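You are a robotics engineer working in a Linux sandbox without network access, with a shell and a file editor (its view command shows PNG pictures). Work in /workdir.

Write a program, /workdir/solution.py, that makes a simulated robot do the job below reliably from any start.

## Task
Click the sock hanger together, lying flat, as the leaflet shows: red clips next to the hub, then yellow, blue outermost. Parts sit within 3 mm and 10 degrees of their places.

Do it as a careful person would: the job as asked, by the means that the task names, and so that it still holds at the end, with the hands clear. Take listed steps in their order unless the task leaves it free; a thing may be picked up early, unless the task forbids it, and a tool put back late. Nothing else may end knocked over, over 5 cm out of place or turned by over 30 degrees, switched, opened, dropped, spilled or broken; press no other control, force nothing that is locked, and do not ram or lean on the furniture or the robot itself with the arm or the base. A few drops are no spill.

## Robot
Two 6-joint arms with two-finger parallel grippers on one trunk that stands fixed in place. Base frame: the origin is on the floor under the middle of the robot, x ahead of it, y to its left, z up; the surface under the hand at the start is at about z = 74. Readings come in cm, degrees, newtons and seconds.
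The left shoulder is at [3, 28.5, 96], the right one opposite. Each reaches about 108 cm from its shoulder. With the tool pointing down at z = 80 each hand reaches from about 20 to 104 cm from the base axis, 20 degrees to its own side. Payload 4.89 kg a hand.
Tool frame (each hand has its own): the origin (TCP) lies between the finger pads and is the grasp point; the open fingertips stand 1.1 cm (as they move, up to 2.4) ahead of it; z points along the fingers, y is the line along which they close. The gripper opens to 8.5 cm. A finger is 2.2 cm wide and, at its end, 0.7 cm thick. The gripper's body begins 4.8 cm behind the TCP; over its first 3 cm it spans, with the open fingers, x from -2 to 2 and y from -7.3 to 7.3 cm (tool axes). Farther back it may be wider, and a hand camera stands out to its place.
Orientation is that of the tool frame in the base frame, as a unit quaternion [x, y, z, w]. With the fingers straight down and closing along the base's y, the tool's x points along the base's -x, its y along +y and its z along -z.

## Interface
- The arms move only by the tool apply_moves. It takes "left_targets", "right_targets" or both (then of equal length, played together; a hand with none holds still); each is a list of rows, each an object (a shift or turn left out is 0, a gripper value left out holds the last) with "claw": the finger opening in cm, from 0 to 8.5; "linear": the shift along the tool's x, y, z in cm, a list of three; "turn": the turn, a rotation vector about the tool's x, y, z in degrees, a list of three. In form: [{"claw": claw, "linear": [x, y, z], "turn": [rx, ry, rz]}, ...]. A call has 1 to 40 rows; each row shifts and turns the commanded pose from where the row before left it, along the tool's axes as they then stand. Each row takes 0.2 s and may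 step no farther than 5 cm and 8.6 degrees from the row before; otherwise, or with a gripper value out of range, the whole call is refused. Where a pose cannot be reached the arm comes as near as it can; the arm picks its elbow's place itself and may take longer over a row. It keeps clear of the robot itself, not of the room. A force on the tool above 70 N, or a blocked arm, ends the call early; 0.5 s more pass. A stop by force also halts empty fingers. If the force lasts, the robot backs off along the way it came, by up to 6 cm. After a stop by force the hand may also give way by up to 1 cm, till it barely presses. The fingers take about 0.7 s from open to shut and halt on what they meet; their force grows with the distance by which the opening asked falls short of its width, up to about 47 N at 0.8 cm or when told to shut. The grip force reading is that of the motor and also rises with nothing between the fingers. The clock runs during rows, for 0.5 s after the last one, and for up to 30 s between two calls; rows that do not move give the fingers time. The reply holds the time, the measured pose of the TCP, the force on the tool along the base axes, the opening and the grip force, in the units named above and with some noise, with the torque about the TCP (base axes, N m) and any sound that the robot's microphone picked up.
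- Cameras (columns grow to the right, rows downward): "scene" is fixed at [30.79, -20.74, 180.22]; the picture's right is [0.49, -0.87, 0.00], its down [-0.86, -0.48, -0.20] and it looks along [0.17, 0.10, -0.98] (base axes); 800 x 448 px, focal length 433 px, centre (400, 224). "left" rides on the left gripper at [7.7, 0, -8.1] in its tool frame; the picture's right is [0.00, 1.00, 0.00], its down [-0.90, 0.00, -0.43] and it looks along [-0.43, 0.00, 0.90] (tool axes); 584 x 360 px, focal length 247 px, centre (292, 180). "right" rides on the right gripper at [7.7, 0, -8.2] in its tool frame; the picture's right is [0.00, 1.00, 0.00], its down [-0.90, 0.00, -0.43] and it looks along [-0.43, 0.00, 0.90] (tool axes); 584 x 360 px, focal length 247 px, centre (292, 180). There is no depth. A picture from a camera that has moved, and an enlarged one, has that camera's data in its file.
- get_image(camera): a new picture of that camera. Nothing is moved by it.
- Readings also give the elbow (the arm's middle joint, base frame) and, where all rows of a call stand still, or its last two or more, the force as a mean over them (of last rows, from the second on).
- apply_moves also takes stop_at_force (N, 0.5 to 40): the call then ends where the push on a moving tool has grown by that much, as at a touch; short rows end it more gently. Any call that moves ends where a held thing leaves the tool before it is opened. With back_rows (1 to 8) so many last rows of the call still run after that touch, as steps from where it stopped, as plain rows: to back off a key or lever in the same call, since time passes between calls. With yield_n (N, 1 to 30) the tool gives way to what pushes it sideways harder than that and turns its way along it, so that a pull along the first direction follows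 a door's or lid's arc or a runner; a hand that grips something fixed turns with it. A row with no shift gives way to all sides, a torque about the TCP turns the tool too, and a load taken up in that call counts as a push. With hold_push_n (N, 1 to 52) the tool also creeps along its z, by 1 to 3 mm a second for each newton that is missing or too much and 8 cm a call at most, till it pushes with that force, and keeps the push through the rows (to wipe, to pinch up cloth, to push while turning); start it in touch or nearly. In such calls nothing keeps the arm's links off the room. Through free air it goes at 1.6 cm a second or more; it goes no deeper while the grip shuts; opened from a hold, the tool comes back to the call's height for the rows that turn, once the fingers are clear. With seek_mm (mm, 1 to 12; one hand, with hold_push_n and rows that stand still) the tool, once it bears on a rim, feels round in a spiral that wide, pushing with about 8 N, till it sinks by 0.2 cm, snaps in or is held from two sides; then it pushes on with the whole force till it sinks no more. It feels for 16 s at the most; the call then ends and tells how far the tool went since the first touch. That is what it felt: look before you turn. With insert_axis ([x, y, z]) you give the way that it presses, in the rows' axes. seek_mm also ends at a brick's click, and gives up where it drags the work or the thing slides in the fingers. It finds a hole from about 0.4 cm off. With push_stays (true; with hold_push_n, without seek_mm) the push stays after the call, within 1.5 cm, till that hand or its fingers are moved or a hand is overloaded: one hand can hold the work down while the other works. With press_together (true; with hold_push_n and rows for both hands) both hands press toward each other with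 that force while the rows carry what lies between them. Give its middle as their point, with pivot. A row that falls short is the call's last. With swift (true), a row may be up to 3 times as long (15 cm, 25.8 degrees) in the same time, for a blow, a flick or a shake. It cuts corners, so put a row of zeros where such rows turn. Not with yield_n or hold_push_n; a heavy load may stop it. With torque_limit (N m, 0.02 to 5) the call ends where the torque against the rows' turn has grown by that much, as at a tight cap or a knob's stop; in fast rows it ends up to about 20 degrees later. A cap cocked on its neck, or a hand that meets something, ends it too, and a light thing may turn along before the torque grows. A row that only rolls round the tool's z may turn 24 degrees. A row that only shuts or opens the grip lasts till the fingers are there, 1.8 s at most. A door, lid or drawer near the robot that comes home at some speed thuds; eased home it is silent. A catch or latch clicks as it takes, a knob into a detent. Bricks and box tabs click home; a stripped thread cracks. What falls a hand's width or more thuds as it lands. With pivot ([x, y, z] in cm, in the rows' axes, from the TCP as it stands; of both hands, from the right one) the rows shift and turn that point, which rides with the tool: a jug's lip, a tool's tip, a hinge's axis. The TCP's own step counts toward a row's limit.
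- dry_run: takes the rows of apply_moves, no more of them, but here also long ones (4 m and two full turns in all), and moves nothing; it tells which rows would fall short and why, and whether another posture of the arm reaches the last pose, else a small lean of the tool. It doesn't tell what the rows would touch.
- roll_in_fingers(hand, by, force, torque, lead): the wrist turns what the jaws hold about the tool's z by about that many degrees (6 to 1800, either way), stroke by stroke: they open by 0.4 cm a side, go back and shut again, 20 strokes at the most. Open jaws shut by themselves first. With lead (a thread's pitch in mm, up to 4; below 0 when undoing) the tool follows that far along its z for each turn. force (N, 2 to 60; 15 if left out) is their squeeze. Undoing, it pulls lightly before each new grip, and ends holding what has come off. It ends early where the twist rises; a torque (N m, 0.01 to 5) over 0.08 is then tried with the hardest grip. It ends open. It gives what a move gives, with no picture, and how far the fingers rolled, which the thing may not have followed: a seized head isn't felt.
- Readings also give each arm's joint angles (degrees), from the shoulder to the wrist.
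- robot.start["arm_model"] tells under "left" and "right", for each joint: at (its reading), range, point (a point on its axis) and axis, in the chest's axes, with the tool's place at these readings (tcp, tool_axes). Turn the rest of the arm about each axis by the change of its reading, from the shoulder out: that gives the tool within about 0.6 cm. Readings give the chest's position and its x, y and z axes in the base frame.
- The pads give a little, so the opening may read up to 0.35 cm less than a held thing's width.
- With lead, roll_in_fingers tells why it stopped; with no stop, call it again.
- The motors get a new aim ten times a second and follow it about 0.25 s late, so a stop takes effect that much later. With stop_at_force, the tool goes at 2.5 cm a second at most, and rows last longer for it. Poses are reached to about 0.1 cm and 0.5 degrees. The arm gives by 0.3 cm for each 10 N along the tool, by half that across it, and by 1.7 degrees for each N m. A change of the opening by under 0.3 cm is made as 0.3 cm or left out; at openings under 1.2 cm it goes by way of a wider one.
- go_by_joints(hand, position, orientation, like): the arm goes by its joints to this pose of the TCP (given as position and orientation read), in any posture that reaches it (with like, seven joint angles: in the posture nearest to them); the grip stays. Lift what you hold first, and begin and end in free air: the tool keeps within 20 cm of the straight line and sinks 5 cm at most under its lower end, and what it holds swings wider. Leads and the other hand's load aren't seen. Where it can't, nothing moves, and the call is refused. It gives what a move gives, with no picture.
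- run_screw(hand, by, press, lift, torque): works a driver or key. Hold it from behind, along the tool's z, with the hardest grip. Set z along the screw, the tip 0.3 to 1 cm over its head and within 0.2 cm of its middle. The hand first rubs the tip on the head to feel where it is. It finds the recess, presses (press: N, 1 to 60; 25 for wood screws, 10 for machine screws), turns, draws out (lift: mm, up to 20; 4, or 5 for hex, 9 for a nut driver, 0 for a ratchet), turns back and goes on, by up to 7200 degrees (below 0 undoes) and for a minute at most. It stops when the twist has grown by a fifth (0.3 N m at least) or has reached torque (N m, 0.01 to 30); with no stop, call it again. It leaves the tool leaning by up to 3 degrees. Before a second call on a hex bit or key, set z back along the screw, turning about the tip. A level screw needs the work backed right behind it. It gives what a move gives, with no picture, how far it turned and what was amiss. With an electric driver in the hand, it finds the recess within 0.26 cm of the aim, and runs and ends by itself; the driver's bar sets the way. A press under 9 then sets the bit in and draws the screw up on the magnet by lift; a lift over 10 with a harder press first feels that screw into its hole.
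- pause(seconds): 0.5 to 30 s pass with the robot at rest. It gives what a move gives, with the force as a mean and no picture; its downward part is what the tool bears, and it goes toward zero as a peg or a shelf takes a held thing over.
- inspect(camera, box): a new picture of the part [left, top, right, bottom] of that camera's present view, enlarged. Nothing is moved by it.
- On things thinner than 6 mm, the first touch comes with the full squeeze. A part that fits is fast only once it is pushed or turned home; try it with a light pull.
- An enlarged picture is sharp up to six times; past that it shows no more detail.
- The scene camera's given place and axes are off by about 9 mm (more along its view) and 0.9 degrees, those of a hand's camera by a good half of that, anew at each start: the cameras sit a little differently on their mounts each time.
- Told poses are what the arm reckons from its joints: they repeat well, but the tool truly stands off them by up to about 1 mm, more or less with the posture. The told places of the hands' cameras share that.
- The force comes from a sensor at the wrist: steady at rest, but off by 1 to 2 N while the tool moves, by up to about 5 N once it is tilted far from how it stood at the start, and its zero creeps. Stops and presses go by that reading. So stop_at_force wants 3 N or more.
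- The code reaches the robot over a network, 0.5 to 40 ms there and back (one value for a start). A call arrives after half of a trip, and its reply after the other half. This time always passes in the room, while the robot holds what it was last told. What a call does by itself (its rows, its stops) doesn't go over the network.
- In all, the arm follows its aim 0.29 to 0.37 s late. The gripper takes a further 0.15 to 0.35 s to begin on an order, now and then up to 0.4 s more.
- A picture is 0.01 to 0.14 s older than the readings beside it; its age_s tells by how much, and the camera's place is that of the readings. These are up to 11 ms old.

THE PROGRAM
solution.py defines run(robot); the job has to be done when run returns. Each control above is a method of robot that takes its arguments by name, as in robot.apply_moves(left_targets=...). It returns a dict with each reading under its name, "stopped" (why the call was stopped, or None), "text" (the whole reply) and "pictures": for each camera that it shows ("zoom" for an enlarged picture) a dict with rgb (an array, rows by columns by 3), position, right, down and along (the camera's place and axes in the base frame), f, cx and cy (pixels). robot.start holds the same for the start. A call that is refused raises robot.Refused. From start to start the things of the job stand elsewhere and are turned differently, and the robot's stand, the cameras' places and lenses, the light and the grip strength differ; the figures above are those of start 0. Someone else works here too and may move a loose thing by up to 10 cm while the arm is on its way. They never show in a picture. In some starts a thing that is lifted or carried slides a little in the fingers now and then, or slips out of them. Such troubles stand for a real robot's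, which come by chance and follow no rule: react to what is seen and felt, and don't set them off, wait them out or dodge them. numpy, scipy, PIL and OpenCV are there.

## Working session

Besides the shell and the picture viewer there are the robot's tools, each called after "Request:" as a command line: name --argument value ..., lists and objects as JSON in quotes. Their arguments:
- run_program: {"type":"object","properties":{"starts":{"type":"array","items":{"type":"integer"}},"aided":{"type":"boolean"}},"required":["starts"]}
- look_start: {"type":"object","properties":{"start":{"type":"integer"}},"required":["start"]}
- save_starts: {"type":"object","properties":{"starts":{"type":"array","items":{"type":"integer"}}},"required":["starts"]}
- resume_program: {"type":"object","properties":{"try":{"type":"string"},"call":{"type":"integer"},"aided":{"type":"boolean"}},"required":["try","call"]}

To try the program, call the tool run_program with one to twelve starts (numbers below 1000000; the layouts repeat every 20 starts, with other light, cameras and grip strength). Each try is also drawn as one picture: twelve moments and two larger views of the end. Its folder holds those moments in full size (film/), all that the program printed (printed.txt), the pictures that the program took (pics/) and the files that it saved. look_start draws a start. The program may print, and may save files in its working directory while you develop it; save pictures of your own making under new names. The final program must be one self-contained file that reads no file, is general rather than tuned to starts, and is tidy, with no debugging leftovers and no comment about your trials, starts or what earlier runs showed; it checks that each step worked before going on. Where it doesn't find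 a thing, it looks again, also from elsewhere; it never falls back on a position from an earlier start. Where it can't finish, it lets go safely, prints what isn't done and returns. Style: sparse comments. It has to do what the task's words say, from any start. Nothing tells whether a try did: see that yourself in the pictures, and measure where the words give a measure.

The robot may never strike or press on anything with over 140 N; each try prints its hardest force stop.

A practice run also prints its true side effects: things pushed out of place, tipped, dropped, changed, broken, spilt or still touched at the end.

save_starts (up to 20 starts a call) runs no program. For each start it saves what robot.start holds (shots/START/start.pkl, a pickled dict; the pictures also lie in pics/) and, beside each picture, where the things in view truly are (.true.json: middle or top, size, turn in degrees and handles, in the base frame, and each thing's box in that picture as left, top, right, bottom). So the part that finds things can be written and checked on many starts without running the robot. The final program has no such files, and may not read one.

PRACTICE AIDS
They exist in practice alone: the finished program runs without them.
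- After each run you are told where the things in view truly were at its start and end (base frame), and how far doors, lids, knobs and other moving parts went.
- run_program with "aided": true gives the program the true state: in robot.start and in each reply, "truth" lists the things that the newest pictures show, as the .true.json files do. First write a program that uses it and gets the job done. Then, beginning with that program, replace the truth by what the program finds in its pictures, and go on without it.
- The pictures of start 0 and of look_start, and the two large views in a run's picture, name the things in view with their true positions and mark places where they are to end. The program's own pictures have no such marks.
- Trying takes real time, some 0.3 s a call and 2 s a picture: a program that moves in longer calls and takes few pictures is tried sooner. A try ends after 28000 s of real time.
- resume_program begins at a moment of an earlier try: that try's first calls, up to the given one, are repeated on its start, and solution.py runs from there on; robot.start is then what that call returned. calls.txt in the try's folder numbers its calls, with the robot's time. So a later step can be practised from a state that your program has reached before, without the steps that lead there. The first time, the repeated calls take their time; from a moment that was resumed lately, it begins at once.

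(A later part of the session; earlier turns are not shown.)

```bash
cd /workdir; cat dev/c_hand.py; sed -n 1,260p dev/d_job.py
```

```text
# ---------------------------------------------------------------- moving

def tool_at(p, yaw=0.0):
    return frame(p, yaw) @ DOWN


def upright(tool):
    return tool_at(tool[:3, 3], yaw_of(tool @ DOWN))


class Hand:
    def __init__(self, robot, name, table):
        self.robot, self.name, self.table = robot, name, table
        self.fix, self.snaps, self.holding = np.eye(4), 0, None
        self.read(robot.start)
        self.aim = self.pose
        self.first = View(robot.start['pictures'][name], self.fix)
        self.mount = inv(self.pose) @ self.first.told

        model = robot.start['arm_model'][name]
        points, axes = np.array([*model['point'], model['tcp']]), np.array(model['axis'])
        in_plane = points - np.outer(points @ axes[1], axes[1])
        self.base = points[0] + robot.start['chest position']
        self.side = np.sign(self.base[1])
        self.offset = (points[-1] - points[0]) @ axes[1]
        self.span = norm(in_plane[3] - in_plane[1]) + norm(in_plane[4] - in_plane[3])
        self.wrist = norm((in_plane[-1] - in_plane[4])[:2]), (in_plane[4] - in_plane[-1])[2]
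        self.roll_limit = min(np.abs(model['range'][-1])) - 8

    def read(self, reply):
        self.reply = reply
        quat = reply[self.name + '_orientation']
        self.pose = frame(reply[self.name + '_position'], rot=Rotation.from_quat(quat).as_matrix())
        self.width = reply[self.name + '_gripper_width']
        self.force = np.array(reply[self.name + '_wrist_force'])
        self.snaps += any(line.startswith('heard') and ('snap' in line or 'click' in line)
                          for line in reply['text'].splitlines())
        return reply

    def heading(self, p):
        d = p[:2] - self.base[:2]
        return (np.arctan2(d[1], d[0]) - np.arcsin(np.clip(self.offset / norm(d), -1, 1))) / DEG

    def roll(self, pose):
        """The last joint's turn from the middle of its range, with the tool pointing down."""
        return wrap(yaw_of(pose @ DOWN) - self.heading(pose[:3, 3]))

    def spare_reach(self, p):
        d = np.asarray(p) - self.base
        out = np.sqrt(np.maximum(d[..., 0] ** 2 + d[..., 1] ** 2 - self.offset ** 2, 0)) - self.wrist[0]
        return 0.98 * self.span - np.hypot(out, d[..., 2] + self.wrist[1])

    def reaches(self, pose):
        return self.spare_reach(pose[:3, 3]) > 0 and abs(self.roll(pose)) < self.roll_limit

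    def between(self, a, b, shares):
        """Poses on the way from a to b, turning the way round that the last joint allows."""
        turn = self.roll(b) - self.roll(a) + self.heading(b[:3, 3]) - self.heading(a[:3, 3])
        lean_a, lean_b = gap(inv(upright(a)) @ a), gap(inv(upright(b)) @ b)
        return [tool_at(a[:3, 3] + t * (b[:3, 3] - a[:3, 3]), yaw_of(a @ DOWN) + t * turn)
                @ nudge(lean_a + t * (lean_b - lean_a)) for t in shares]

    def path(self, goals):
        poses = [self.aim]
        for goal in goals:
            marks = self.between(poses[-1], goal, np.linspace(0, 1, 5))
            moves = np.array([gap(inv(a) @ b) for a, b in zip(marks, marks[1:])])
            rows = max(norm(moves[:, :3], axis=1).sum() / 3.5, norm(moves[:, 3:], axis=1).sum() / (6.5 * DEG))
            t = np.linspace(0, 1, int(np.ceil(rows - 0.02)) + 2)[1:]
            poses += self.between(poses[-1], goal, t - 0.25 * np.sin(2 * np.pi * t) / (2 * np.pi))
        return poses[1:]

    def play(self, poses, claw=None, **options):
        for first in range(0, len(poses), 40):
            rows, aim = [], self.aim
            for pose in poses[first:first + 40]:
                d = gap(inv(aim) @ pose)
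                rows.append({'linear': d[:3].tolist(), 'turn': (d[3:] / DEG).tolist()})
                if claw is not None:
                    rows[-1]['claw'] = float(claw)
                aim = pose
            reply = self.read(self.robot.apply_moves(**{self.name + '_targets': rows}, **options))
            self.aim = self.pose if reply['stopped'] else aim
            if reply['stopped']:
                break
        return reply

    def move(self, *goals, claw=None):
        """Moves through free air and comes to rest; says whether it got there."""
        reply = self.play(self.path(goals) + [goals[-1]] * 2, claw)
        miss = gap(inv(self.aim) @ self.pose)
        there = norm(miss[:3]) < 0.5 and norm(miss[3:]) < 2 * DEG
        self.aim = self.aim @ nudge(miss * (0.3 if there else 1))
        return there and not reply['stopped']

    def travel(self, goal, claw=None):
        """Goes up first and comes down last."""
        z = max(self.aim[2, 3], goal[2, 3], self.table + 7.5)
        legs = [raised(T, z - T[2, 3]) for T in (self.aim, goal) if z > T[2, 3] + 0.3]
        return self.move(*legs, goal, claw=claw)

    def feel(self, goal, newtons):
        """Moves slowly until it is there or meets this force; says whether something stopped it."""
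        n = int(np.ceil(norm(goal[:3, 3] - self.aim[:3, 3]) / 0.25 + 0.01))
        poses = self.between(self.aim, goal, np.linspace(0, 1, n + 1)[1:])
        return bool(self.play(poses, stop_at_force=newtons)['stopped'])

    def grip(self, width):
        self.play([self.aim] * 3, width)

    def park(self):
        home = tool_at((45, 50 * self.side, self.table + 32))
        if norm(home[:3, 3] - self.aim[:3, 3]) > 2:
            self.travel(home)

    def preview(self, tool):
        """The view that the camera would have from this pose of the tool."""
        view = copy.copy(self.first)
        view.pose, view.blockers = tool @ self.mount @ self.fix, [(gripper_shape(self.width), tool)]
        return view

    def look(self, points=None):
        """A picture from this hand's camera, enlarged to the given points."""
        if points is None:
            picture = self.robot.get_image(camera=self.name)['pictures'][self.name]
        else:
            size = np.array(self.first.rgb.shape[1::-1])
            u = np.clip(self.preview(self.pose).project(points), 0, size)
            half = size / 2 * np.clip(((np.ptp(u, axis=0) + 16) / size).max(), 1 / 6, 1)
            middle = np.clip((u.min(0) + u.max(0)) / 2, half, size - half)
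            box = [round(v) for v in (*(middle - half), *(middle + half))]
            picture = self.robot.inspect(camera=self.name, box=box)['pictures']['zoom']
        view = View(picture, self.fix)
        view.tool = view.told @ inv(self.mount)
        view.blockers.append((gripper_shape(self.width), view.tool))
        return view


# ---------------------------------------------------------------- the job

TABLE = 74.0
TRAY_FLOOR = 0.5
LIFT = 3.2
HARDEST_PRESS = 52
# Ways to take a part: x, y, height of the fingertips, yaw, width. The first is close enough to the eye to press with.
GRIPS = {
    'hub': [(0, 0, 0.6, 90, 5.4), (0, -2.2, 0.6, 90, 4.0)],
    'right arm': [(1.3, 0, 0.6, 0, 2.2), (7.25, 0.7, 0.62, 0, 0.76), (11.75, 0.7, 0.62, 0, 0.76)],
    'left arm': [(-1.3, 0, 0.6, 0, 2.2), (-7.25, 0.7, 0.62, 0, 0.76), (-11.75, 0.7, 0.62, 0, 0.76)],
    'hook': [(0, 0.5, 0.6, 90, 2.3), (0, 3.0, 0.3, 90, 1.0), (2.45, 7.2, 0.3, 90, 0.9)],
    'cover': [(0, 0, 0.25, 90, 5.4)],
    'clip': [(0, -0.5, 0.6, 90, 1.8), (0, -3.4, 0.4, 90, 1.8), (0, -3.07, 0.3, 0, 7.87)],
}
# For a part that has rolled over: its roll about its length, the roll from which it falls onto the next face,
# and its grip: the point for the fingertips, yaw, width.
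ROLLED = {
    'right arm': [(-90, -45, (7.3, -0.7, 0.23), 0, 0.46), (-180, -110, (7.3, -0.26, 0.9), 0, 2.7)],
    'left arm': [(-90, -45, (-7.3, -0.7, 0.23), 0, 0.46), (-180, -110, (-7.3, -0.26, 0.9), 0, 2.7)],
    'clip': [(-90, -45, (0.3, -3, 0.58), 90, 1.18), (90, 45, (-0.3, -3, 0.58), 90, 1.18),
             (-180, -110, (0, -3.07, 0.9), 0, 7.87)],
}
CLIP_COLOURS = ('red', 'yellow', 'blue')
HAND_CORNERS = np.array([(x, y, z) for x, w, z in ((-3, 7.5, -4.5), (3, 7.5, -4.5), (11, 3, -6)) for y in (-w, w)])


    """This attempt came to nothing; the step may be tried anew."""


class Failed(Exception):
    pass


class Part:
    def __init__(self, name, kind, colour, base=None, seat=(0, 0, 0)):
        self.name, self.kind, self.colour, self.base = name, kind, colour, base
        self.shape, self.seat = SHAPES[kind], frame(seat)
        self.place = base.place @ self.seat if base else self.seat
        self.along, self.across = 'xy' if 'arm' in kind else 'yx'
        self.pose, self.lost, self.mounted, self.misses = None, True, base is None, 0

    def target(self):
        return self.base.pose @ self.seat

    def outline(self, near=None, within=4.5):
        points = self.shape.point[::3]
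        return points if near is None else points[norm((points - near)[:, :2], axis=1) < within]

    def fallen(self, flat):
        """Poses in which a fall may have left it: leaning, on its side or on its back."""
        slope = 0.7 / self.shape.radius / DEG
        for roll in (0, -20, 20, *(way[0] for way in ROLLED.get(self.kind, ()))):
            for pitch in (0, -slope, slope):
                pose = flat @ about(self.shape.middle, spin(self.across, pitch) @ spin(self.along, roll))
                yield raised(pose, flat[2, 3] - at(pose, self.shape.corners)[:, 2].min())

    def rolled(self):
        """The entry of ROLLED for the way it lies, or None if it is right side up."""
        return max([None, *ROLLED.get(self.kind, ())],
                   key=lambda way: (self.pose @ spin(self.along, -way[0] if way else 0))[2, 2])

    def grips(self):
        if not self.rolled():
            return [(tool_at((x, y, z + tip(width)), yaw), width) for x, y, z, yaw, width in GRIPS[self.kind]]
        roll, _, point, yaw, width = self.rolled()
        turn = spin(self.along, roll)
        return [(inv(turn) @ tool_at(at(turn, point) + tip(width) * UP, yaw), width)]


def tool_for(pose, held):
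    """Where the tool goes to bring a held part to this pose; it leans only if it must."""
    tool = pose @ inv(held)
    if tilt_of(tool @ DOWN) < 2.5:
        tool = upright(tool)
    return frame(pose[:3, 3] - at(tool, held[:3, 3])) @ tool


class Job:
    def __init__(self, robot):
        self.hands = [Hand(robot, name, TABLE) for name in ('left', 'right')]
        self.hub = hub = Part('hub', 'hub', 'white')
        arms = {k: Part(name, name, 'teal', hub, (2.1 * k, 0, 0)) for k, name in ((1, 'right arm'), (-1, 'left arm'))}
        self.parts = [hub, *arms.values(), Part('hook', 'hook', 'teal', hub, (0, 2.4, 0)),
                      Part('cover', 'cover', 'white', hub, (0, 0, 1.44))]
        self.parts += [Part(f'{colour} clip of the {arm.name}', 'clip', colour, arm, (x * k, -0.8, 0))
                       for colour, x in zip(CLIP_COLOURS, (5, 9.5, 14)) for k, arm in arms.items()]
        self.bare = np.zeros(GRID.shape[:2], np.uint8)
        self.leaflet = np.zeros(GRID.shape[:2])

    def do(self):
        self.survey()
        first, second = sorted(self.hands, key=lambda hand: norm(hand.base - self.hub.pose[:3, 3]))
        self.persist(self.calibrate, first)
        self.persist(self.make_room, [first])
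        self.persist(self.calibrate, second)
        for part in self.parts[1:]:
            self.persist(self.mount, part)

    def persist(self, step, *args):
        for _ in range(20):
            try:
                return step(*args)
            except Again as trouble:
                print('Trying again:', trouble)
                last = trouble
        raise Failed(last)

    def use(self, hand):
        for other in self.hands:
            if other is not hand:
                other.park()
        return hand

    def nearest_hand(self, pose):
        return min(self.hands, key=lambda hand: norm(hand.base - pose[:3, 3]))

    def others(self, *parts):
        return [(p.shape, p.pose) for p in self.parts if p not in parts and not p.lost]

    def hanger(self):
        return [p for p in self.parts if p.mounted]

    def place(self, part, pose):
        """Notes where a part is; what is clicked to it goes along."""
        for other in self.hanger() if part.mounted else [part]:
            other.pose, other.lost = pose @ inv(part.place) @ other.place, False

    def forget(self, part):
        for other in self.hanger() if part.mounted else [part]:
            other.lost, other.misses = True, 0

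    def lose(self, part, why):
        self.forget(part)
        return Again(f'the {part.name} {why}')

    # ------------------------------------------------------------ finding

    def survey(self):
        for hand in self.hands:
            hand.move(raised(hand.aim, max(0, hand.table + 34 - hand.aim[2, 3])))
        wood, edges = self.bare > 0, self.bare > 0
        for hand in self.hands:
            for x in (42, 66):
                hand.travel(tool_at((x, 22 * hand.side, hand.table + 34)), 8.5)
                view = hand.look()
                warm, sharp = view.wood(hand.table)
                wood, edges = wood | warm, edges | sharp
                self.recognise(hand, view, self.parts, False)
        self.find(self.hub)

        hub = self.hub.pose[:2, 3]
        from_hub = norm(GRID - hub, axis=2)
        _, blots, stats, _ = cv2.connectedComponentsWithStats((~wood | edges).astype(np.uint8))
        bare = (blots == 0) | (stats[blots, cv2.CC_STAT_AREA] < 5 / CELL ** 2) | (from_hub < 6.5)
        _, patches = cv2.connectedComponents(cv2.morphologyEx(bare.astype(np.uint8), cv2.MORPH_OPEN, square(11)))
        self.bare = (patches == read_map(patches, hub)).astype(np.uint8)

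        # The leaflet leans back from where the bare table ends behind the hub.
        behind = np.maximum.accumulate((self.bare == 0) & (GRID[..., 0] > hub[0]), axis=0)
        behind &= (self.bare[np.searchsorted(GRID[:, 0, 0], hub[0])] > 0) & (np.abs(GRID[..., 1] - hub[1]) < 25)
        self.leaflet = 2 * distances(behind)

    def recognise(self, hand, view, parts, thorough):
        """Looks for lost parts in a wide view and confirms each in an enlarged one."""
        for part in parts:
            if not part.lost:
                continue
            shape, colour = part.shape, part.colour
            if part.mounted and len(self.hanger()) > 1:
                shape, colour = joined([(p.shape, p.place) for p in self.hanger()]), 'teal'
            alike = [(p.shape, p.pose) for p in self.parts[1:] if not p.lost and p.colour == colour]
            ignore = (cv2.dilate(stamp(alike), square(5)) > 0) | (self.leaflet > 3)
            matches = []
            for merit, guess in view.spot(shape, colour, hand.table + 0.3, ignore):
                if likeliest(matches).score > 0.84 or merit < 0.14 and not thorough:
                    break
                if view.shows(at(guess, shape.corners)).mean() < 0.7:
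                    continue
                close = hand.look(at(guess, shape.corners))
                yaws = range(0, 360, 10) if shape is SHAPES['hub'] else (0, -4, 4, 180, 176, 184)
                match = close.find(shape, guess, 1.5, yaws, LOOSE)
                if match.score < 0.88 and thorough and not part.mounted:
                    match = match.unless(likeliest(close.find(shape, pose, 1.5, yaws, LOOSE) for pose in part.fallen(guess)))
                known = any(norm(at(match.pose, shape.middle) - at(pose, other.middle)) < 1.5 for other, pose in alike)
                if self.credible(hand, close, part, match) and not known and not self.mirrored(close, part, match):
                    matches.append(match)
            if matches:
                self.place(part, self.settled(hand, part, likeliest(matches).pose))

    def credible(self, hand, view, part, match):
        if match.score < 0.7 and match.evidence < 6 or match.count < 40 or not -2.8 < match.pose[2, 3] - hand.table < 4:
            return False
        if part.kind != 'clip':
            return True
        rgb = view.colour_at(part.shape, match.pose)
        return rgb is None or max(CLIP_COLOURS, key=lambda colour: tint(rgb, colour)) == part.colour

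    def mirrored(self, view, part, match):
        """Whether what was taken for one arm looks more like the other."""
        if 'arm' not in part.kind:
            return False
        twin = SHAPES['left arm' if part.kind == 'right arm' else 'right arm']
        return view.find(twin, match.pose @ frame(part.shape.middle - twin.middle), spread=LOOSE).evidence > match.evidence

    def settled(self, hand, part, pose):
        if part.mounted:
            return levelled(pose, hand.table + part.place[2, 3])
        if tilt_of(pose) * DEG * part.shape.radius < 0.2:
            return levelled(pose, pose[2, 3])
        # One view tells distance poorly, so a part that is not flat is slid along the line of sight onto its support.
        low = min(at(pose, part.shape.corners), key=lambda corner: corner[2])
        height = low[2] - hand.table
        height -= TRAY_FLOOR * (height > 0.35 and not read_map(self.bare, low))
        sight = at(pose, part.shape.middle) - (hand.pose @ hand.mount)[:3, 3]
        return frame(-sight * height / sight[2]) @ pose if abs(height) < 0.65 else pose

    def find(self, part):
        if not part.lost or self.search(part):
            return
        for other in self.parts:
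            if not other.mounted:
                self.forget(other)
        if not self.search(part):
            raise Failed(f'the {part.name} is nowhere to be seen')

    def search(self, part):
        places = [] if part.pose is None else [(*at(part.pose, part.shape.middle)[:2] + shift, height)
                                                for shift, height in (((-3, 0), 16), ((-6, 0), 34))]
        places += [(x, y, 34) for y in (0, 30, -30) for x in (46, 64)]
        for x, y, height in places:
            hand = self.use(self.nearest_hand(frame((x, y, 0))))
            hand.travel(tool_at((x, y, hand.table + height)), 8.5)
            self.recognise(hand, hand.look(), [part], True)
            if not part.lost:
                return True
        return False

    def measure(self, hand, part):
        view, others = hand.look(at(part.pose, part.outline())), self.others(part)
        match = likeliest(view.find(part.shape, levelled(part.pose, hand.table + z), 1.4, blockers=others)
                          for z in ([part.place[2, 3]] if part.mounted else [TRAY_FLOOR, 0]))
        if match.score < 0.9 and not part.mounted:
            match = match.unless(view.find(part.shape, part.pose, 1.4, spread=LOOSE, blockers=others))
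        if not self.credible(hand, view, part, match):
            raise self.lose(part, 'is not where it was')
        self.place(part, self.settled(hand, part, match.pose))

    def room(self, pieces):
        """For each cell, the distance to these pieces or to the end of the bare table."""
        return distances(self.bare & (1 - stamp(pieces)))

    def near_leaflet(self, hand, tools, points):
        points = np.concatenate([at(tool, np.r_[points, HAND_CORNERS]) for tool in tools])
        return (read_map(self.leaflet, points + (1.5, 0, 0)) > np.maximum(points[:, 2] - hand.table, 0.5)).any()

    # ------------------------------------------------------------ getting ready

    def calibrate(self, hand):
```

```bash
cd /workdir; sed -n 260,600p dev/d_job.py; cat dev/dbg.py; cat lg.sh
```

```text
    def calibrate(self, hand):
        """Finds how the camera sits, from views all round the hub and a touch of the table."""
        hub, seen = self.hub, []
        self.find(hub)
        self.use(hand)
        for yaw, ahead, height in ((0, 3, 12.5), (-70, 5, 7.5), (70, 5, 7.5), (0, 0, 7.5)):
            hand.travel(tool_at(hub.pose[:3, 3] + at(frame(yaw=yaw), (ahead, 0, height)), yaw), 8.5)
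            view = hand.look(at(hub.pose, hub.shape.corners * 1.6))
            match = likeliest(view.find(hub.shape, frame(depth * view.pose[:3, 2]) @ hub.pose, 2.2, (0, -4, 4), LEVEL)
                              for depth in (-2, -1, 0, 1, 2))
            if match.score < 0.6:
                raise self.lose(hub, 'is not where it was')
            cover = inv(match.info + 0.01 * np.eye(6)) + np.diag([0.02] * 3 + [0.001] * 3) ** 2
            seen.append((view.told, inv(view.pose) @ match.pose, np.linalg.cholesky(inv(cover)).T))

        def hub_pose(x):
            return levelled(hub.pose, hand.table) @ frame((x[6], x[7], 0), x[8])

        def errors(x):
            return np.concatenate([x[:6] / (1, 1, 1, 0.02, 0.02, 0.02)] +
                                  [weight @ gap(inv(told @ nudge(x[:6]) @ part) @ hub_pose(x)) for told, part, weight in seen])

        result = least_squares(errors, np.zeros(9))
        if np.abs(result.fun).max() > 8:
            raise self.lose(hub, 'did not lie still')

        spots = GRID[self.room(self.others()) > 3.5]
        spot = spots[norm(spots - hub.pose[:2, 3] + (7, 0), axis=1).argmin()]
        touch = tool_at((*spot, hand.table + tip(0)))
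        hand.travel(raised(touch, 2), 0)
        touched = hand.feel(raised(touch, -2), 4)
        rise = hand.pose[2, 3] - touch[2, 3]
        hand.move(raised(touch, 5))
        if not touched:
            raise Again('the table was not felt')
        hand.fix = inv(hand.mount) @ frame((0, 0, -rise)) @ hand.mount @ nudge(result.x[:6])
        self.place(hub, raised(hub_pose(result.x), rise))
        hand.table += rise

    def make_room(self, hands, *next_parts):
        """Shifts the hanger if the parts still to come have no room or a seat is out of reach."""
        self.find(self.hub)
        now = self.hub.pose
        to_come = [p for p in self.parts if not p.mounted]
        seats = [(self.nearest_hand(p.pose), p.place[:3, 3] + 7 * UP) for p in to_come if not p.lost]

        def margin(room, places, yaw, parts=self.parts):
            body = places[:, None] + np.concatenate([at(frame(yaw=yaw) @ p.place, p.shape.corners) for p in parts])
            margins = [read_map(room, body).min(1) - 0.4, read_map(room, body + (3.5, 0, 0)).min(1) - 0.4]
            return np.min(margins + [hand.spare_reach(places + at(frame(yaw=yaw), p)) - 2 for hand, p in seats], axis=0)

        present = margin(self.room(self.others(*self.hanger(), *next_parts)), now[None, :3, 3], yaw_of(now), to_come)[0]
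        if present > 0:
            return
        room = self.room(self.others(*self.hanger()))
        shifts = np.array([(x, y, 0) for x in range(-20, 21) for y in range(-16, 17)], float)
        options = []
        for yaw in range(-130, -49, 5):
            merit = np.minimum(margin(room, now[:3, 3] + shifts, yaw), 2) - 0.05 * norm(shifts, axis=1)
            options.append((merit.max() - 0.005 * abs(wrap(yaw - yaw_of(now))), yaw, merit.argmax()))
        _, yaw, k = max(options)
        if margin(room, now[None, :3, 3] + shifts[k], yaw)[0] < present + 0.5:
            return
        handle = [p for p in self.hanger() if p.kind in ('hub', 'right arm', 'cover')][-1]
        hand = self.use(min(hands, key=lambda h: norm(h.base - now[:3, 3])))
        goal = frame(now[:3, 3] + shifts[k], yaw) @ handle.place
        held, _ = self.pick(hand, handle, goal)
        self.put_down(hand, handle, held, goal, 0.5)
        self.measure(hand, handle)

    # ------------------------------------------------------------ handling

    def fingers_fit(self, part, tool, width):
        tips = [(x, k * (width / 2 + y), tip(width)) for x in np.linspace(-1.1, 1.1, 5) for y in (0.1, 0.8, 1.45) for k in (1, -1)]
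        return not any(blocked(at(inv(pose) @ tool, tips), at(inv(pose), tool[:3, 3] + 100 * UP), shape.solids, 0.05).any()
                       for shape, pose in self.others(part))

    def choose_grip(self, hand, part, goal):
        options = []
        for turn in range(0, 180, 30) if part.kind == 'cover' and not part.mounted else [0]:
            for rank, (way, width) in enumerate(part.grips()):
                for grip in (way, way @ spin('z', 180)):
                    start = part.pose @ frame(yaw=turn) @ grip
                    end = start if part.rolled() else goal @ grip
                    a, b = hand.roll(start), hand.roll(end)
                    cost = (300 * rank + 0.3 * (abs(a) + abs(b)) + 0.5 * abs(a - b) + 200 * (not hand.reaches(end))
                            + 2000 * (not self.fingers_fit(part, start, width)))
                    if hand.reaches(start):
                        options.append((cost, turn, grip, width, rank))
        if not options:
            raise Failed(f'the {part.name} is out of reach')
        options.sort(key=lambda option: option[0])
        return options[part.misses % len(options)][1:]

    def pick(self, hand, part, goal):
        """Grips a part; gives its pose in the hand, and whether the grip is one to press with."""
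        turn, grip, width, rank = self.choose_grip(hand, part, goal)
        part.pose = part.pose @ frame(yaw=turn)
        hand.travel(upright(raised(part.pose @ grip, 6)), min(8.5, width + 1.4))
        self.measure(hand, part)
        if part.misses >= max(4, 2 * len(part.grips())):
            self.draw_clear(hand, part)
            raise self.lose(part, 'had to be drawn clear')
        tool = part.pose @ grip
        hand.move(tool @ frame((0, 0, -1.9)))
        hand.feel(tool, 6)
        if norm(hand.pose[:3, 3] - tool[:3, 3]) < 0.35:
            hand.grip(0)
            view = hand.look(at(part.pose, part.outline(grip[:3, 3])))
            match = view.find_held(part.shape, inv(view.tool) @ part.pose, FLAT)
            if -0.35 < hand.width - width < 0.17 and match.score > 0.65:
                hand.holding, part.misses = (part, hand.width), 0
                return inv(view.tool) @ match.pose, rank == 0
        self.let_go(hand, width)
        self.measure(hand, part)
        part.misses += 1
        raise Again(f'the fingers did not get the {part.name}')

    def draw_clear(self, hand, part):
        """Slides a part away from its neighbours and the trays' rims, with a light push on its top."""
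        body = at(part.pose, part.shape.corners)
        ground = self.bare if body[:, 2].min() < hand.table + TRAY_FLOOR / 2 else 1 - self.bare
        free = ground & (1 - stamp(self.others(part)))
        room = np.minimum(distances(free) - distances(1 - free), 3)
        shifts = [at(frame(yaw=yaw), (length, 0, 0)) for length in (1.5, 3) for yaw in range(0, 360, 20)]
        shift = max(shifts, key=lambda shift: read_map(room, at(part.pose, part.outline()) + shift).mean())
        tool = tool_at((*at(part.pose, part.shape.middle)[:2], body[:, 2].max() + tip(0)), yaw_of(hand.aim @ DOWN))
        hand.move(raised(tool, 1), claw=0)
        if hand.feel(raised(tool, -2), 4):
            hand.play(hand.between(hand.aim, frame(shift) @ hand.aim, np.linspace(0, 1, 12)), hold_push_n=4)
        hand.aim = hand.pose
        hand.move(raised(hand.aim, 6))

    def let_go(self, hand, width):
        hand.aim, hand.holding = hand.pose, None
        hand.play([hand.aim] * 2, min(8.5, width + 1))
        hand.move(hand.aim @ frame((0, 0, -1.5)), upright(raised(hand.aim, 6)))

    def keep_hold(self, hand, held):
        part, width = hand.holding
        if abs(hand.width - width) > 0.35 or 'left the tool' in str(hand.reply['stopped']):
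            self.place(part, levelled(hand.pose @ held, hand.table))
            self.let_go(hand, width)
            raise self.lose(part, 'slipped out')

    def carry(self, hand, held, goal, lift):
        part = hand.holding[0]
        start = raised(hand.aim, lift)
        for back in (0, 4, 8, 12):
            way = [start] + [frame((-back, 0, 0)) @ T for T in (start, goal) if back] + [goal]
            if not self.near_leaflet(hand, hand.path(way), at(held, part.shape.corners)):
                break
        else:
            way = [start, goal]
        there = hand.move(*way)
        self.keep_hold(hand, held)
        return there

    def put_down(self, hand, part, held, pose, lift):
        tool = tool_for(pose, held)
        self.carry(hand, held, raised(tool, lift), lift)
        hand.feel(raised(hand.aim, -lift - 1.5), 4)
        self.keep_hold(hand, held)
        self.place(part, self.settled(hand, part, hand.pose @ held))
        self.let_go(hand, hand.width)

    def put_aside(self, hand, part, held):
        """Lays a held part on bare table. One that had rolled over is tipped back toward its bottom."""
        roll = part.rolled()[1] if part.rolled() else 0
        rest = spin(part.along, roll)
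        if (rest @ inv(held))[2, 0] < -0.7:  # the camera would be underneath
            rest = inv(rest)
        gripper = at(rest @ inv(held), np.concatenate(gripper_shape(hand.width + 1.4).outlines))
        body = np.r_[at(rest, part.shape.point[::3]), part.shape.point[::3], gripper]
        lowest = body[:, 2].min()
        body = body[body[:, 2] < lowest + 6]
        planned = [] if roll else [(p.shape, self.hub.pose @ p.place) for p in self.parts]
        room = self.room(self.others(part) + planned)
        places = np.c_[GRID[::6, ::6].reshape(-1, 2), np.full(GRID[::6, ::6, 0].size, hand.table - lowest)]
        places = places[(read_map(room, places) > 1) & (hand.spare_reach(places + 8 * UP) > 4)
                        & (places[:, 0] < self.hub.pose[0, 3] + 10)]
        nearness = -0.02 * (norm(places - hand.pose[:3, 3], axis=1) + norm(places - part.target()[:3, 3], axis=1))
        options = []
        for yaw in range(0, 360, 15):
            merit = np.minimum(read_map(room, places[:, None] + at(frame(yaw=yaw), body)).min(1), 2) + nearness
            pose = frame(places[merit.argmax()], yaw) @ rest
            tool = pose @ inv(held)
            if hand.reaches(tool):
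                # The wrist keeps clear of the table and the leaflet when the tool leans sideways.
                forward = abs((frame(yaw=-hand.heading(tool[:3, 3])) @ tool)[0, 2])
                risk = forward + self.near_leaflet(hand, [tool], at(held, part.shape.corners))
                options.append((merit.max() - 6 * risk - 0.003 * abs(wrap(yaw - yaw_of(part.target()))), pose))
        self.put_down(hand, part, held, max(options, key=lambda option: option[0])[1], LIFT)

    # ------------------------------------------------------------ clicking

    def mount(self, part):
        hand = self.click(part)
        seated = self.on_seat(hand, part)
        if part.mounted and not seated:
            self.forget(self.hub)
            self.find(self.hub)
            hand = self.use(self.nearest_hand(part.pose))
            hand.travel(tool_at(part.pose[:3, 3] + 8 * UP), 6)
            seated = self.on_seat(hand, part)
        if not seated:
            part.mounted = False
            self.forget(self.hub)
            raise self.lose(part, 'is not on its seat')
        if not part.mounted:
            raise Again(f'the {part.name} did not click')

    def click(self, part):
        """Fetches a part and presses it onto its stud; gives the hand that did it."""
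        self.find(self.hub)
        self.find(part)
        self.make_room(self.hands, part)
        here, there = part.pose[:3, 3] + 8 * UP, part.target()[:3, 3] + 6 * UP
        hand = self.use(min(self.hands, key=lambda h: norm(here - h.base) + 100 * (h.spare_reach(here) < 0)
                            + 50 * (h.spare_reach(there) < 0)))
        held, firm = self.pick(hand, part, part.target())
        snaps = hand.snaps
        usable = not part.rolled() and hand.width < 7 and hand.reaches(tool_for(part.target(), held))
        if not (usable and self.thread(hand, part, held)):
            self.put_aside(hand, part, held)
            raise self.lose(part, 'needs another grip')
        if 'arm' in part.kind:
            self.straighten(hand, part, held)
        if firm:
            self.press(hand, snaps)
        self.let_go(hand, hand.holding[1])
        if hand.snaps == snaps and self.on_seat(hand, part):
            tool = part.pose @ tool_at((0, 0, part.shape.corners[:, 2].max() + tip(0)), GRIPS[part.kind][0][3])
            tool = min(upright(tool), upright(tool) @ spin('z', 180), key=lambda T: abs(hand.roll(T)))
            hand.travel(raised(tool, 1.2), 0)
            hand.feel(raised(tool, -0.3), 6)
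            self.press(hand, snaps)
            hand.move(raised(tool, 5))
            hand.grip(6)
        part.mounted = hand.snaps > snaps
        return hand

    def vantage(self, hand, part, held):
        """A pose above the seat from which the camera sees much of it past the held part."""
        base, target = part.base, part.target()
        above = raised(tool_for(target, held), LIFT - part.seat[2, 3] / 2)
        options = []
        for ahead in (0, 2.5, 5):
            for side in (0, -2.2, 2.2, -4.4, 4.4):
                tool = frame(upright(above)[:3, :3] @ (-ahead, side, 0)) @ above
                blockers = self.others(part, base) + [(part.shape, tool @ held)]
                points = hand.preview(tool).edges(base.shape, base.pose, blockers)[0]
                seen = (norm((points - part.seat[:3, 3])[:, :2], axis=1) < 3.6).sum()
                risky = not hand.reaches(tool) or self.near_leaflet(hand, [tool], at(held, part.shape.corners))
                options.append((seen * (1 - 0.04 * np.hypot(ahead, side)) - 1000 * risky, tool))
        return max(options, key=lambda option: option[0])[1]

    def thread(self, hand, part, held):
        """Sets the held part on its stud; says whether it went on. Keeps its pose in the hand up to date."""
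        base = part.base
        for offset in (0, -0.13, 0.13):
            self.carry(hand, held, self.vantage(hand, part, held), 2 if offset else LIFT)
            view = hand.look(np.r_[at(base.pose, base.outline(part.seat[:3, 3])),
                                   at(hand.pose @ held, part.outline(inv(held)[:3, 3]))])
            mine = view.find_held(part.shape, held)
            if mine.score < 0.65:
                hand.play([hand.aim])
                self.keep_hold(hand, held)
                return False
            held[:] = inv(view.tool) @ mine.pose
            match = view.find(base.shape, base.pose, 1.4, blockers=self.others(part, base) + [(part.shape, mine.pose)])
            if match.score < 0.6:
                self.put_down(hand, part, held, part.pose, LIFT)
                raise self.lose(self.hub, 'is not where it was')
            self.place(base, self.settled(hand, base, match.pose))

            tool = tool_for(part.target(), held) @ frame((offset, 0, 0))
            if tilt_of(tool @ DOWN) > 20:
                return False
            hand.move(raised(tool, hand.aim[2, 3] - tool[2, 3]))
            self.keep_hold(hand, held)
            hand.feel(raised(hand.aim, tool[2, 3] - 0.3 - hand.aim[2, 3]), 6)
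            self.keep_hold(hand, held)
            if hand.pose[2, 3] - tool[2, 3] < 0.35:
                return True
        return False

    def straighten(self, hand, part, held):
        """Eases a threaded arm and turns it in line with the hub, since the click fixes whatever angle it has."""
        hub, snaps = self.hub, hand.snaps
        for _ in range(4):
            view = hand.look(at(hub.pose, hub.shape.corners))
            mine = view.tool @ held
            match = view.find(hub.shape, hub.pose, 0.4, blockers=self.others(part, hub) + [(part.shape, mine)])
            off = wrap(yaw_of(match.pose) - yaw_of(mine))
            if hand.snaps > snaps or match.score < 0.7 or not 0.35 < abs(off) < 5:
                return
            eased = raised(hand.aim, 0.4)
            hand.play([eased] * 2 + [about(mine[:3, 3], frame(yaw=0.8 * off)) @ eased] * 2)
            hand.feel(raised(hand.aim, -0.9), 6)

    def press(self, hand, snaps):
        for _ in range(14):
            if hand.snaps > snaps or hand.force[2] > HARDEST_PRESS:
                break
            if hand.play([raised(hand.aim, -0.25)])['stopped']:
                break

    def on_seat(self, hand, part):
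        base, part.pose = part.base, part.target()
        view = hand.look(at(part.pose, np.r_[part.outline(0, 7), (4, 4, 0) * np.c_[rect(-1, 1, -1, 1), np.zeros(4)]]))
        mine = view.find(part.shape, part.pose, spread=LOOSE, blockers=self.others(part))
        if mine.score < 0.55:
            return False
        part.pose = mine.pose
        match = view.find(base.shape, base.pose, blockers=self.others(base))
        if match.score > 0.55:
            self.place(base, self.settled(hand, base, match.pose))
        elif not part.mounted:
            return False
        off = gap(inv(part.target()) @ mine.pose)
        return norm(off[:3]) < 0.3 and norm(off[3:5] if part.kind == 'cover' else off[3:]) < 8 * DEG

    def clear(self):
        for hand in self.hands:
            if hand.holding:
                hand.feel(raised(hand.aim, hand.table + tip(hand.width) - hand.aim[2, 3]), 4)
                self.let_go(hand, hand.width)
            hand.park()


def run(robot):
    job = Job(robot)
    try:
        job.do()
    except (Failed, robot.Refused) as trouble:
        print('Stopped:', trouble)
    job.clear()
    missing = [part.name for part in job.parts if not part.mounted]
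    print('Not clicked on: ' + ', '.join(missing) if missing else 'The hanger is clicked together.')


# ================= development hooks
import os as _os, pickle as _pickle, time as _time, sys as _sys, traceback as _tb
_N=[0]; _LOG=open('log.txt','w'); _T0=_time.time()
def log(*a): print(*a,file=_LOG,flush=True)
_print=print
def print(*a,**k):
    _print(*a,**k)
    if 'file' not in k: log('>>>',*a)
def overlay(view,items,name):
    img=view.rgb.copy()
    for (shape,pose,bl),col in zip(items,[(255,0,255),(255,128,0),(0,0,255)]*4):
        for q in view.edges(shape,pose,bl)[1]:
            cv2.circle(img,tuple(np.round(q*8).astype(int)),6,col,-1,cv2.LINE_AA,3)
    _N[0]+=1
    cv2.imwrite('ov%03d_%s.jpg'%(_N[0],name.replace(' ','_')),img[...,::-1])
def f3(T):
    g=gap(T); return '[%.2f %.2f %.2f | %.1f %.1f %.1f]'%(*g[:3],*g[3:]/DEG)
def _kind(shape): return next((k for k,s in SHAPES.items() if s is shape),'joined')
_VIEWS=[]
def _wrap(cls,name,after):
    f=getattr(cls,name)
    def g(self,*a,**k):
        r=f(self,*a,**k); fr=_sys._getframe(1)
        while fr.f_code.co_name in('<genexpr>','likeliest'): fr=fr.f_back
        after(self,r,fr.f_code.co_name,*a,**k); return r
    setattr(cls,name,g)
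def _a(v,m,who,shape,guess,*a,**k):
    overlay(v,[(shape,m.pose,k.get('blockers',()))],who+'_'+_kind(shape))
    log('  ov%03d'%_N[0],who,_kind(shape),'score %.2f n %d'%(m.score,m.count),'moved',f3(inv(guess)@m.pose),'at',np.round(m.pose[:3,3],2),'yaw %.1f tilt %.1f'%(yaw_of(m.pose),tilt_of(m.pose)))
_wrap(View,'find',_a)
def _a(v,m,who,shape,held,*a):
    overlay(v,[(shape,m.pose,())],who+'_held_'+_kind(shape))
    log('  ov%03d'%_N[0],who,'held',_kind(shape),'score %.2f n %d'%(m.score,m.count),'moved',f3(inv(v.tool@held)@m.pose))
_wrap(View,'find_held',_a)
def _a(h,r,who,poses,claw=None,**k):
    extra=[l for l in r['text'].split('\n') if l.startswith(('heard','stopped'))]
    fr=_sys._getframe(2); names=[]
    while fr and len(names)<3:
        if fr.f_code.co_name not in('g','persist'): names.append(fr.f_code.co_name)
        fr=fr.f_back
    log('    t%.0f'%r['time'],h.name[0],'<'.join(names),np.round(h.pose[:3,3],2),'yaw %.0f'%yaw_of(h.pose@DOWN),'miss',np.round(h.pose[:3,3]-poses[-1][:3,3],2),'F',h.force,'w',h.width,r['stopped'] or '',extra or '')
_wrap(Hand,'play',_a)
def _a(h,v,who,*a,**k):
    _VIEWS.append(dict(hand=h.name,who=who,n=_N[0]+1,jpg=cv2.imencode('.png',v.rgb)[1],f=v.f,centre=v.centre,told=v.told,pose=v.pose,tool=v.tool,width=h.width,table=h.table))
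_wrap(Hand,'look',_a)
def _a(j,r,who,hand): log('calibrated',hand.name,f3(hand.fix),'table %.2f'%hand.table)
_wrap(Job,'calibrate',_a)
_ls=least_squares
def least_squares(*a,**k):
    r=_ls(*a,**k); log('  residual %.1f'%np.abs(r.fun).max()); return r
def _a(j,r,who):
    cv2.imwrite('map.png',np.dstack([j.bare*120,j.bare*120+stamp(j.others())*100,np.clip(j.leaflet*20,0,255).astype(np.uint8)])[::-1,::-1]); log('survey lost',[p.name for p in j.parts if p.lost])
_wrap(Job,'survey',_a)
def _a(j,r,who,hand,part): log('  CHECK',part.name,r)
_wrap(Job,'on_seat',_a)
def _a(j,r,who,part): log('MOUNTED',part.name,'real %.0f'%(_time.time()-_T0))
_wrap(Job,'mount',_a)
def _a(j,r,who,hand,part,held): log('  THREAD',r,'above seat',f3(inv(part.target())@hand.pose@held))
_wrap(Job,'thread',_a)
_run=run
def run(robot):
    try: _run(robot)
    except Exception: log(_tb.format_exc()); raise
    finally:
        _pickle.dump(_VIEWS,open('views.pkl','wb'))
#!/bin/bash
sed 's/stopped in row [0-9]* ([a-z]* hand): the force on the tool changed.*/FORCE/; s/stopped in row [0-9]* ([a-z]* hand): \(.\{30\}\).*/\1/; s/<click<mount//; s/<mount<do//; s/  */ /g' /workdir/runs/$1/log.txt | cut -c1-${W:-150}
```

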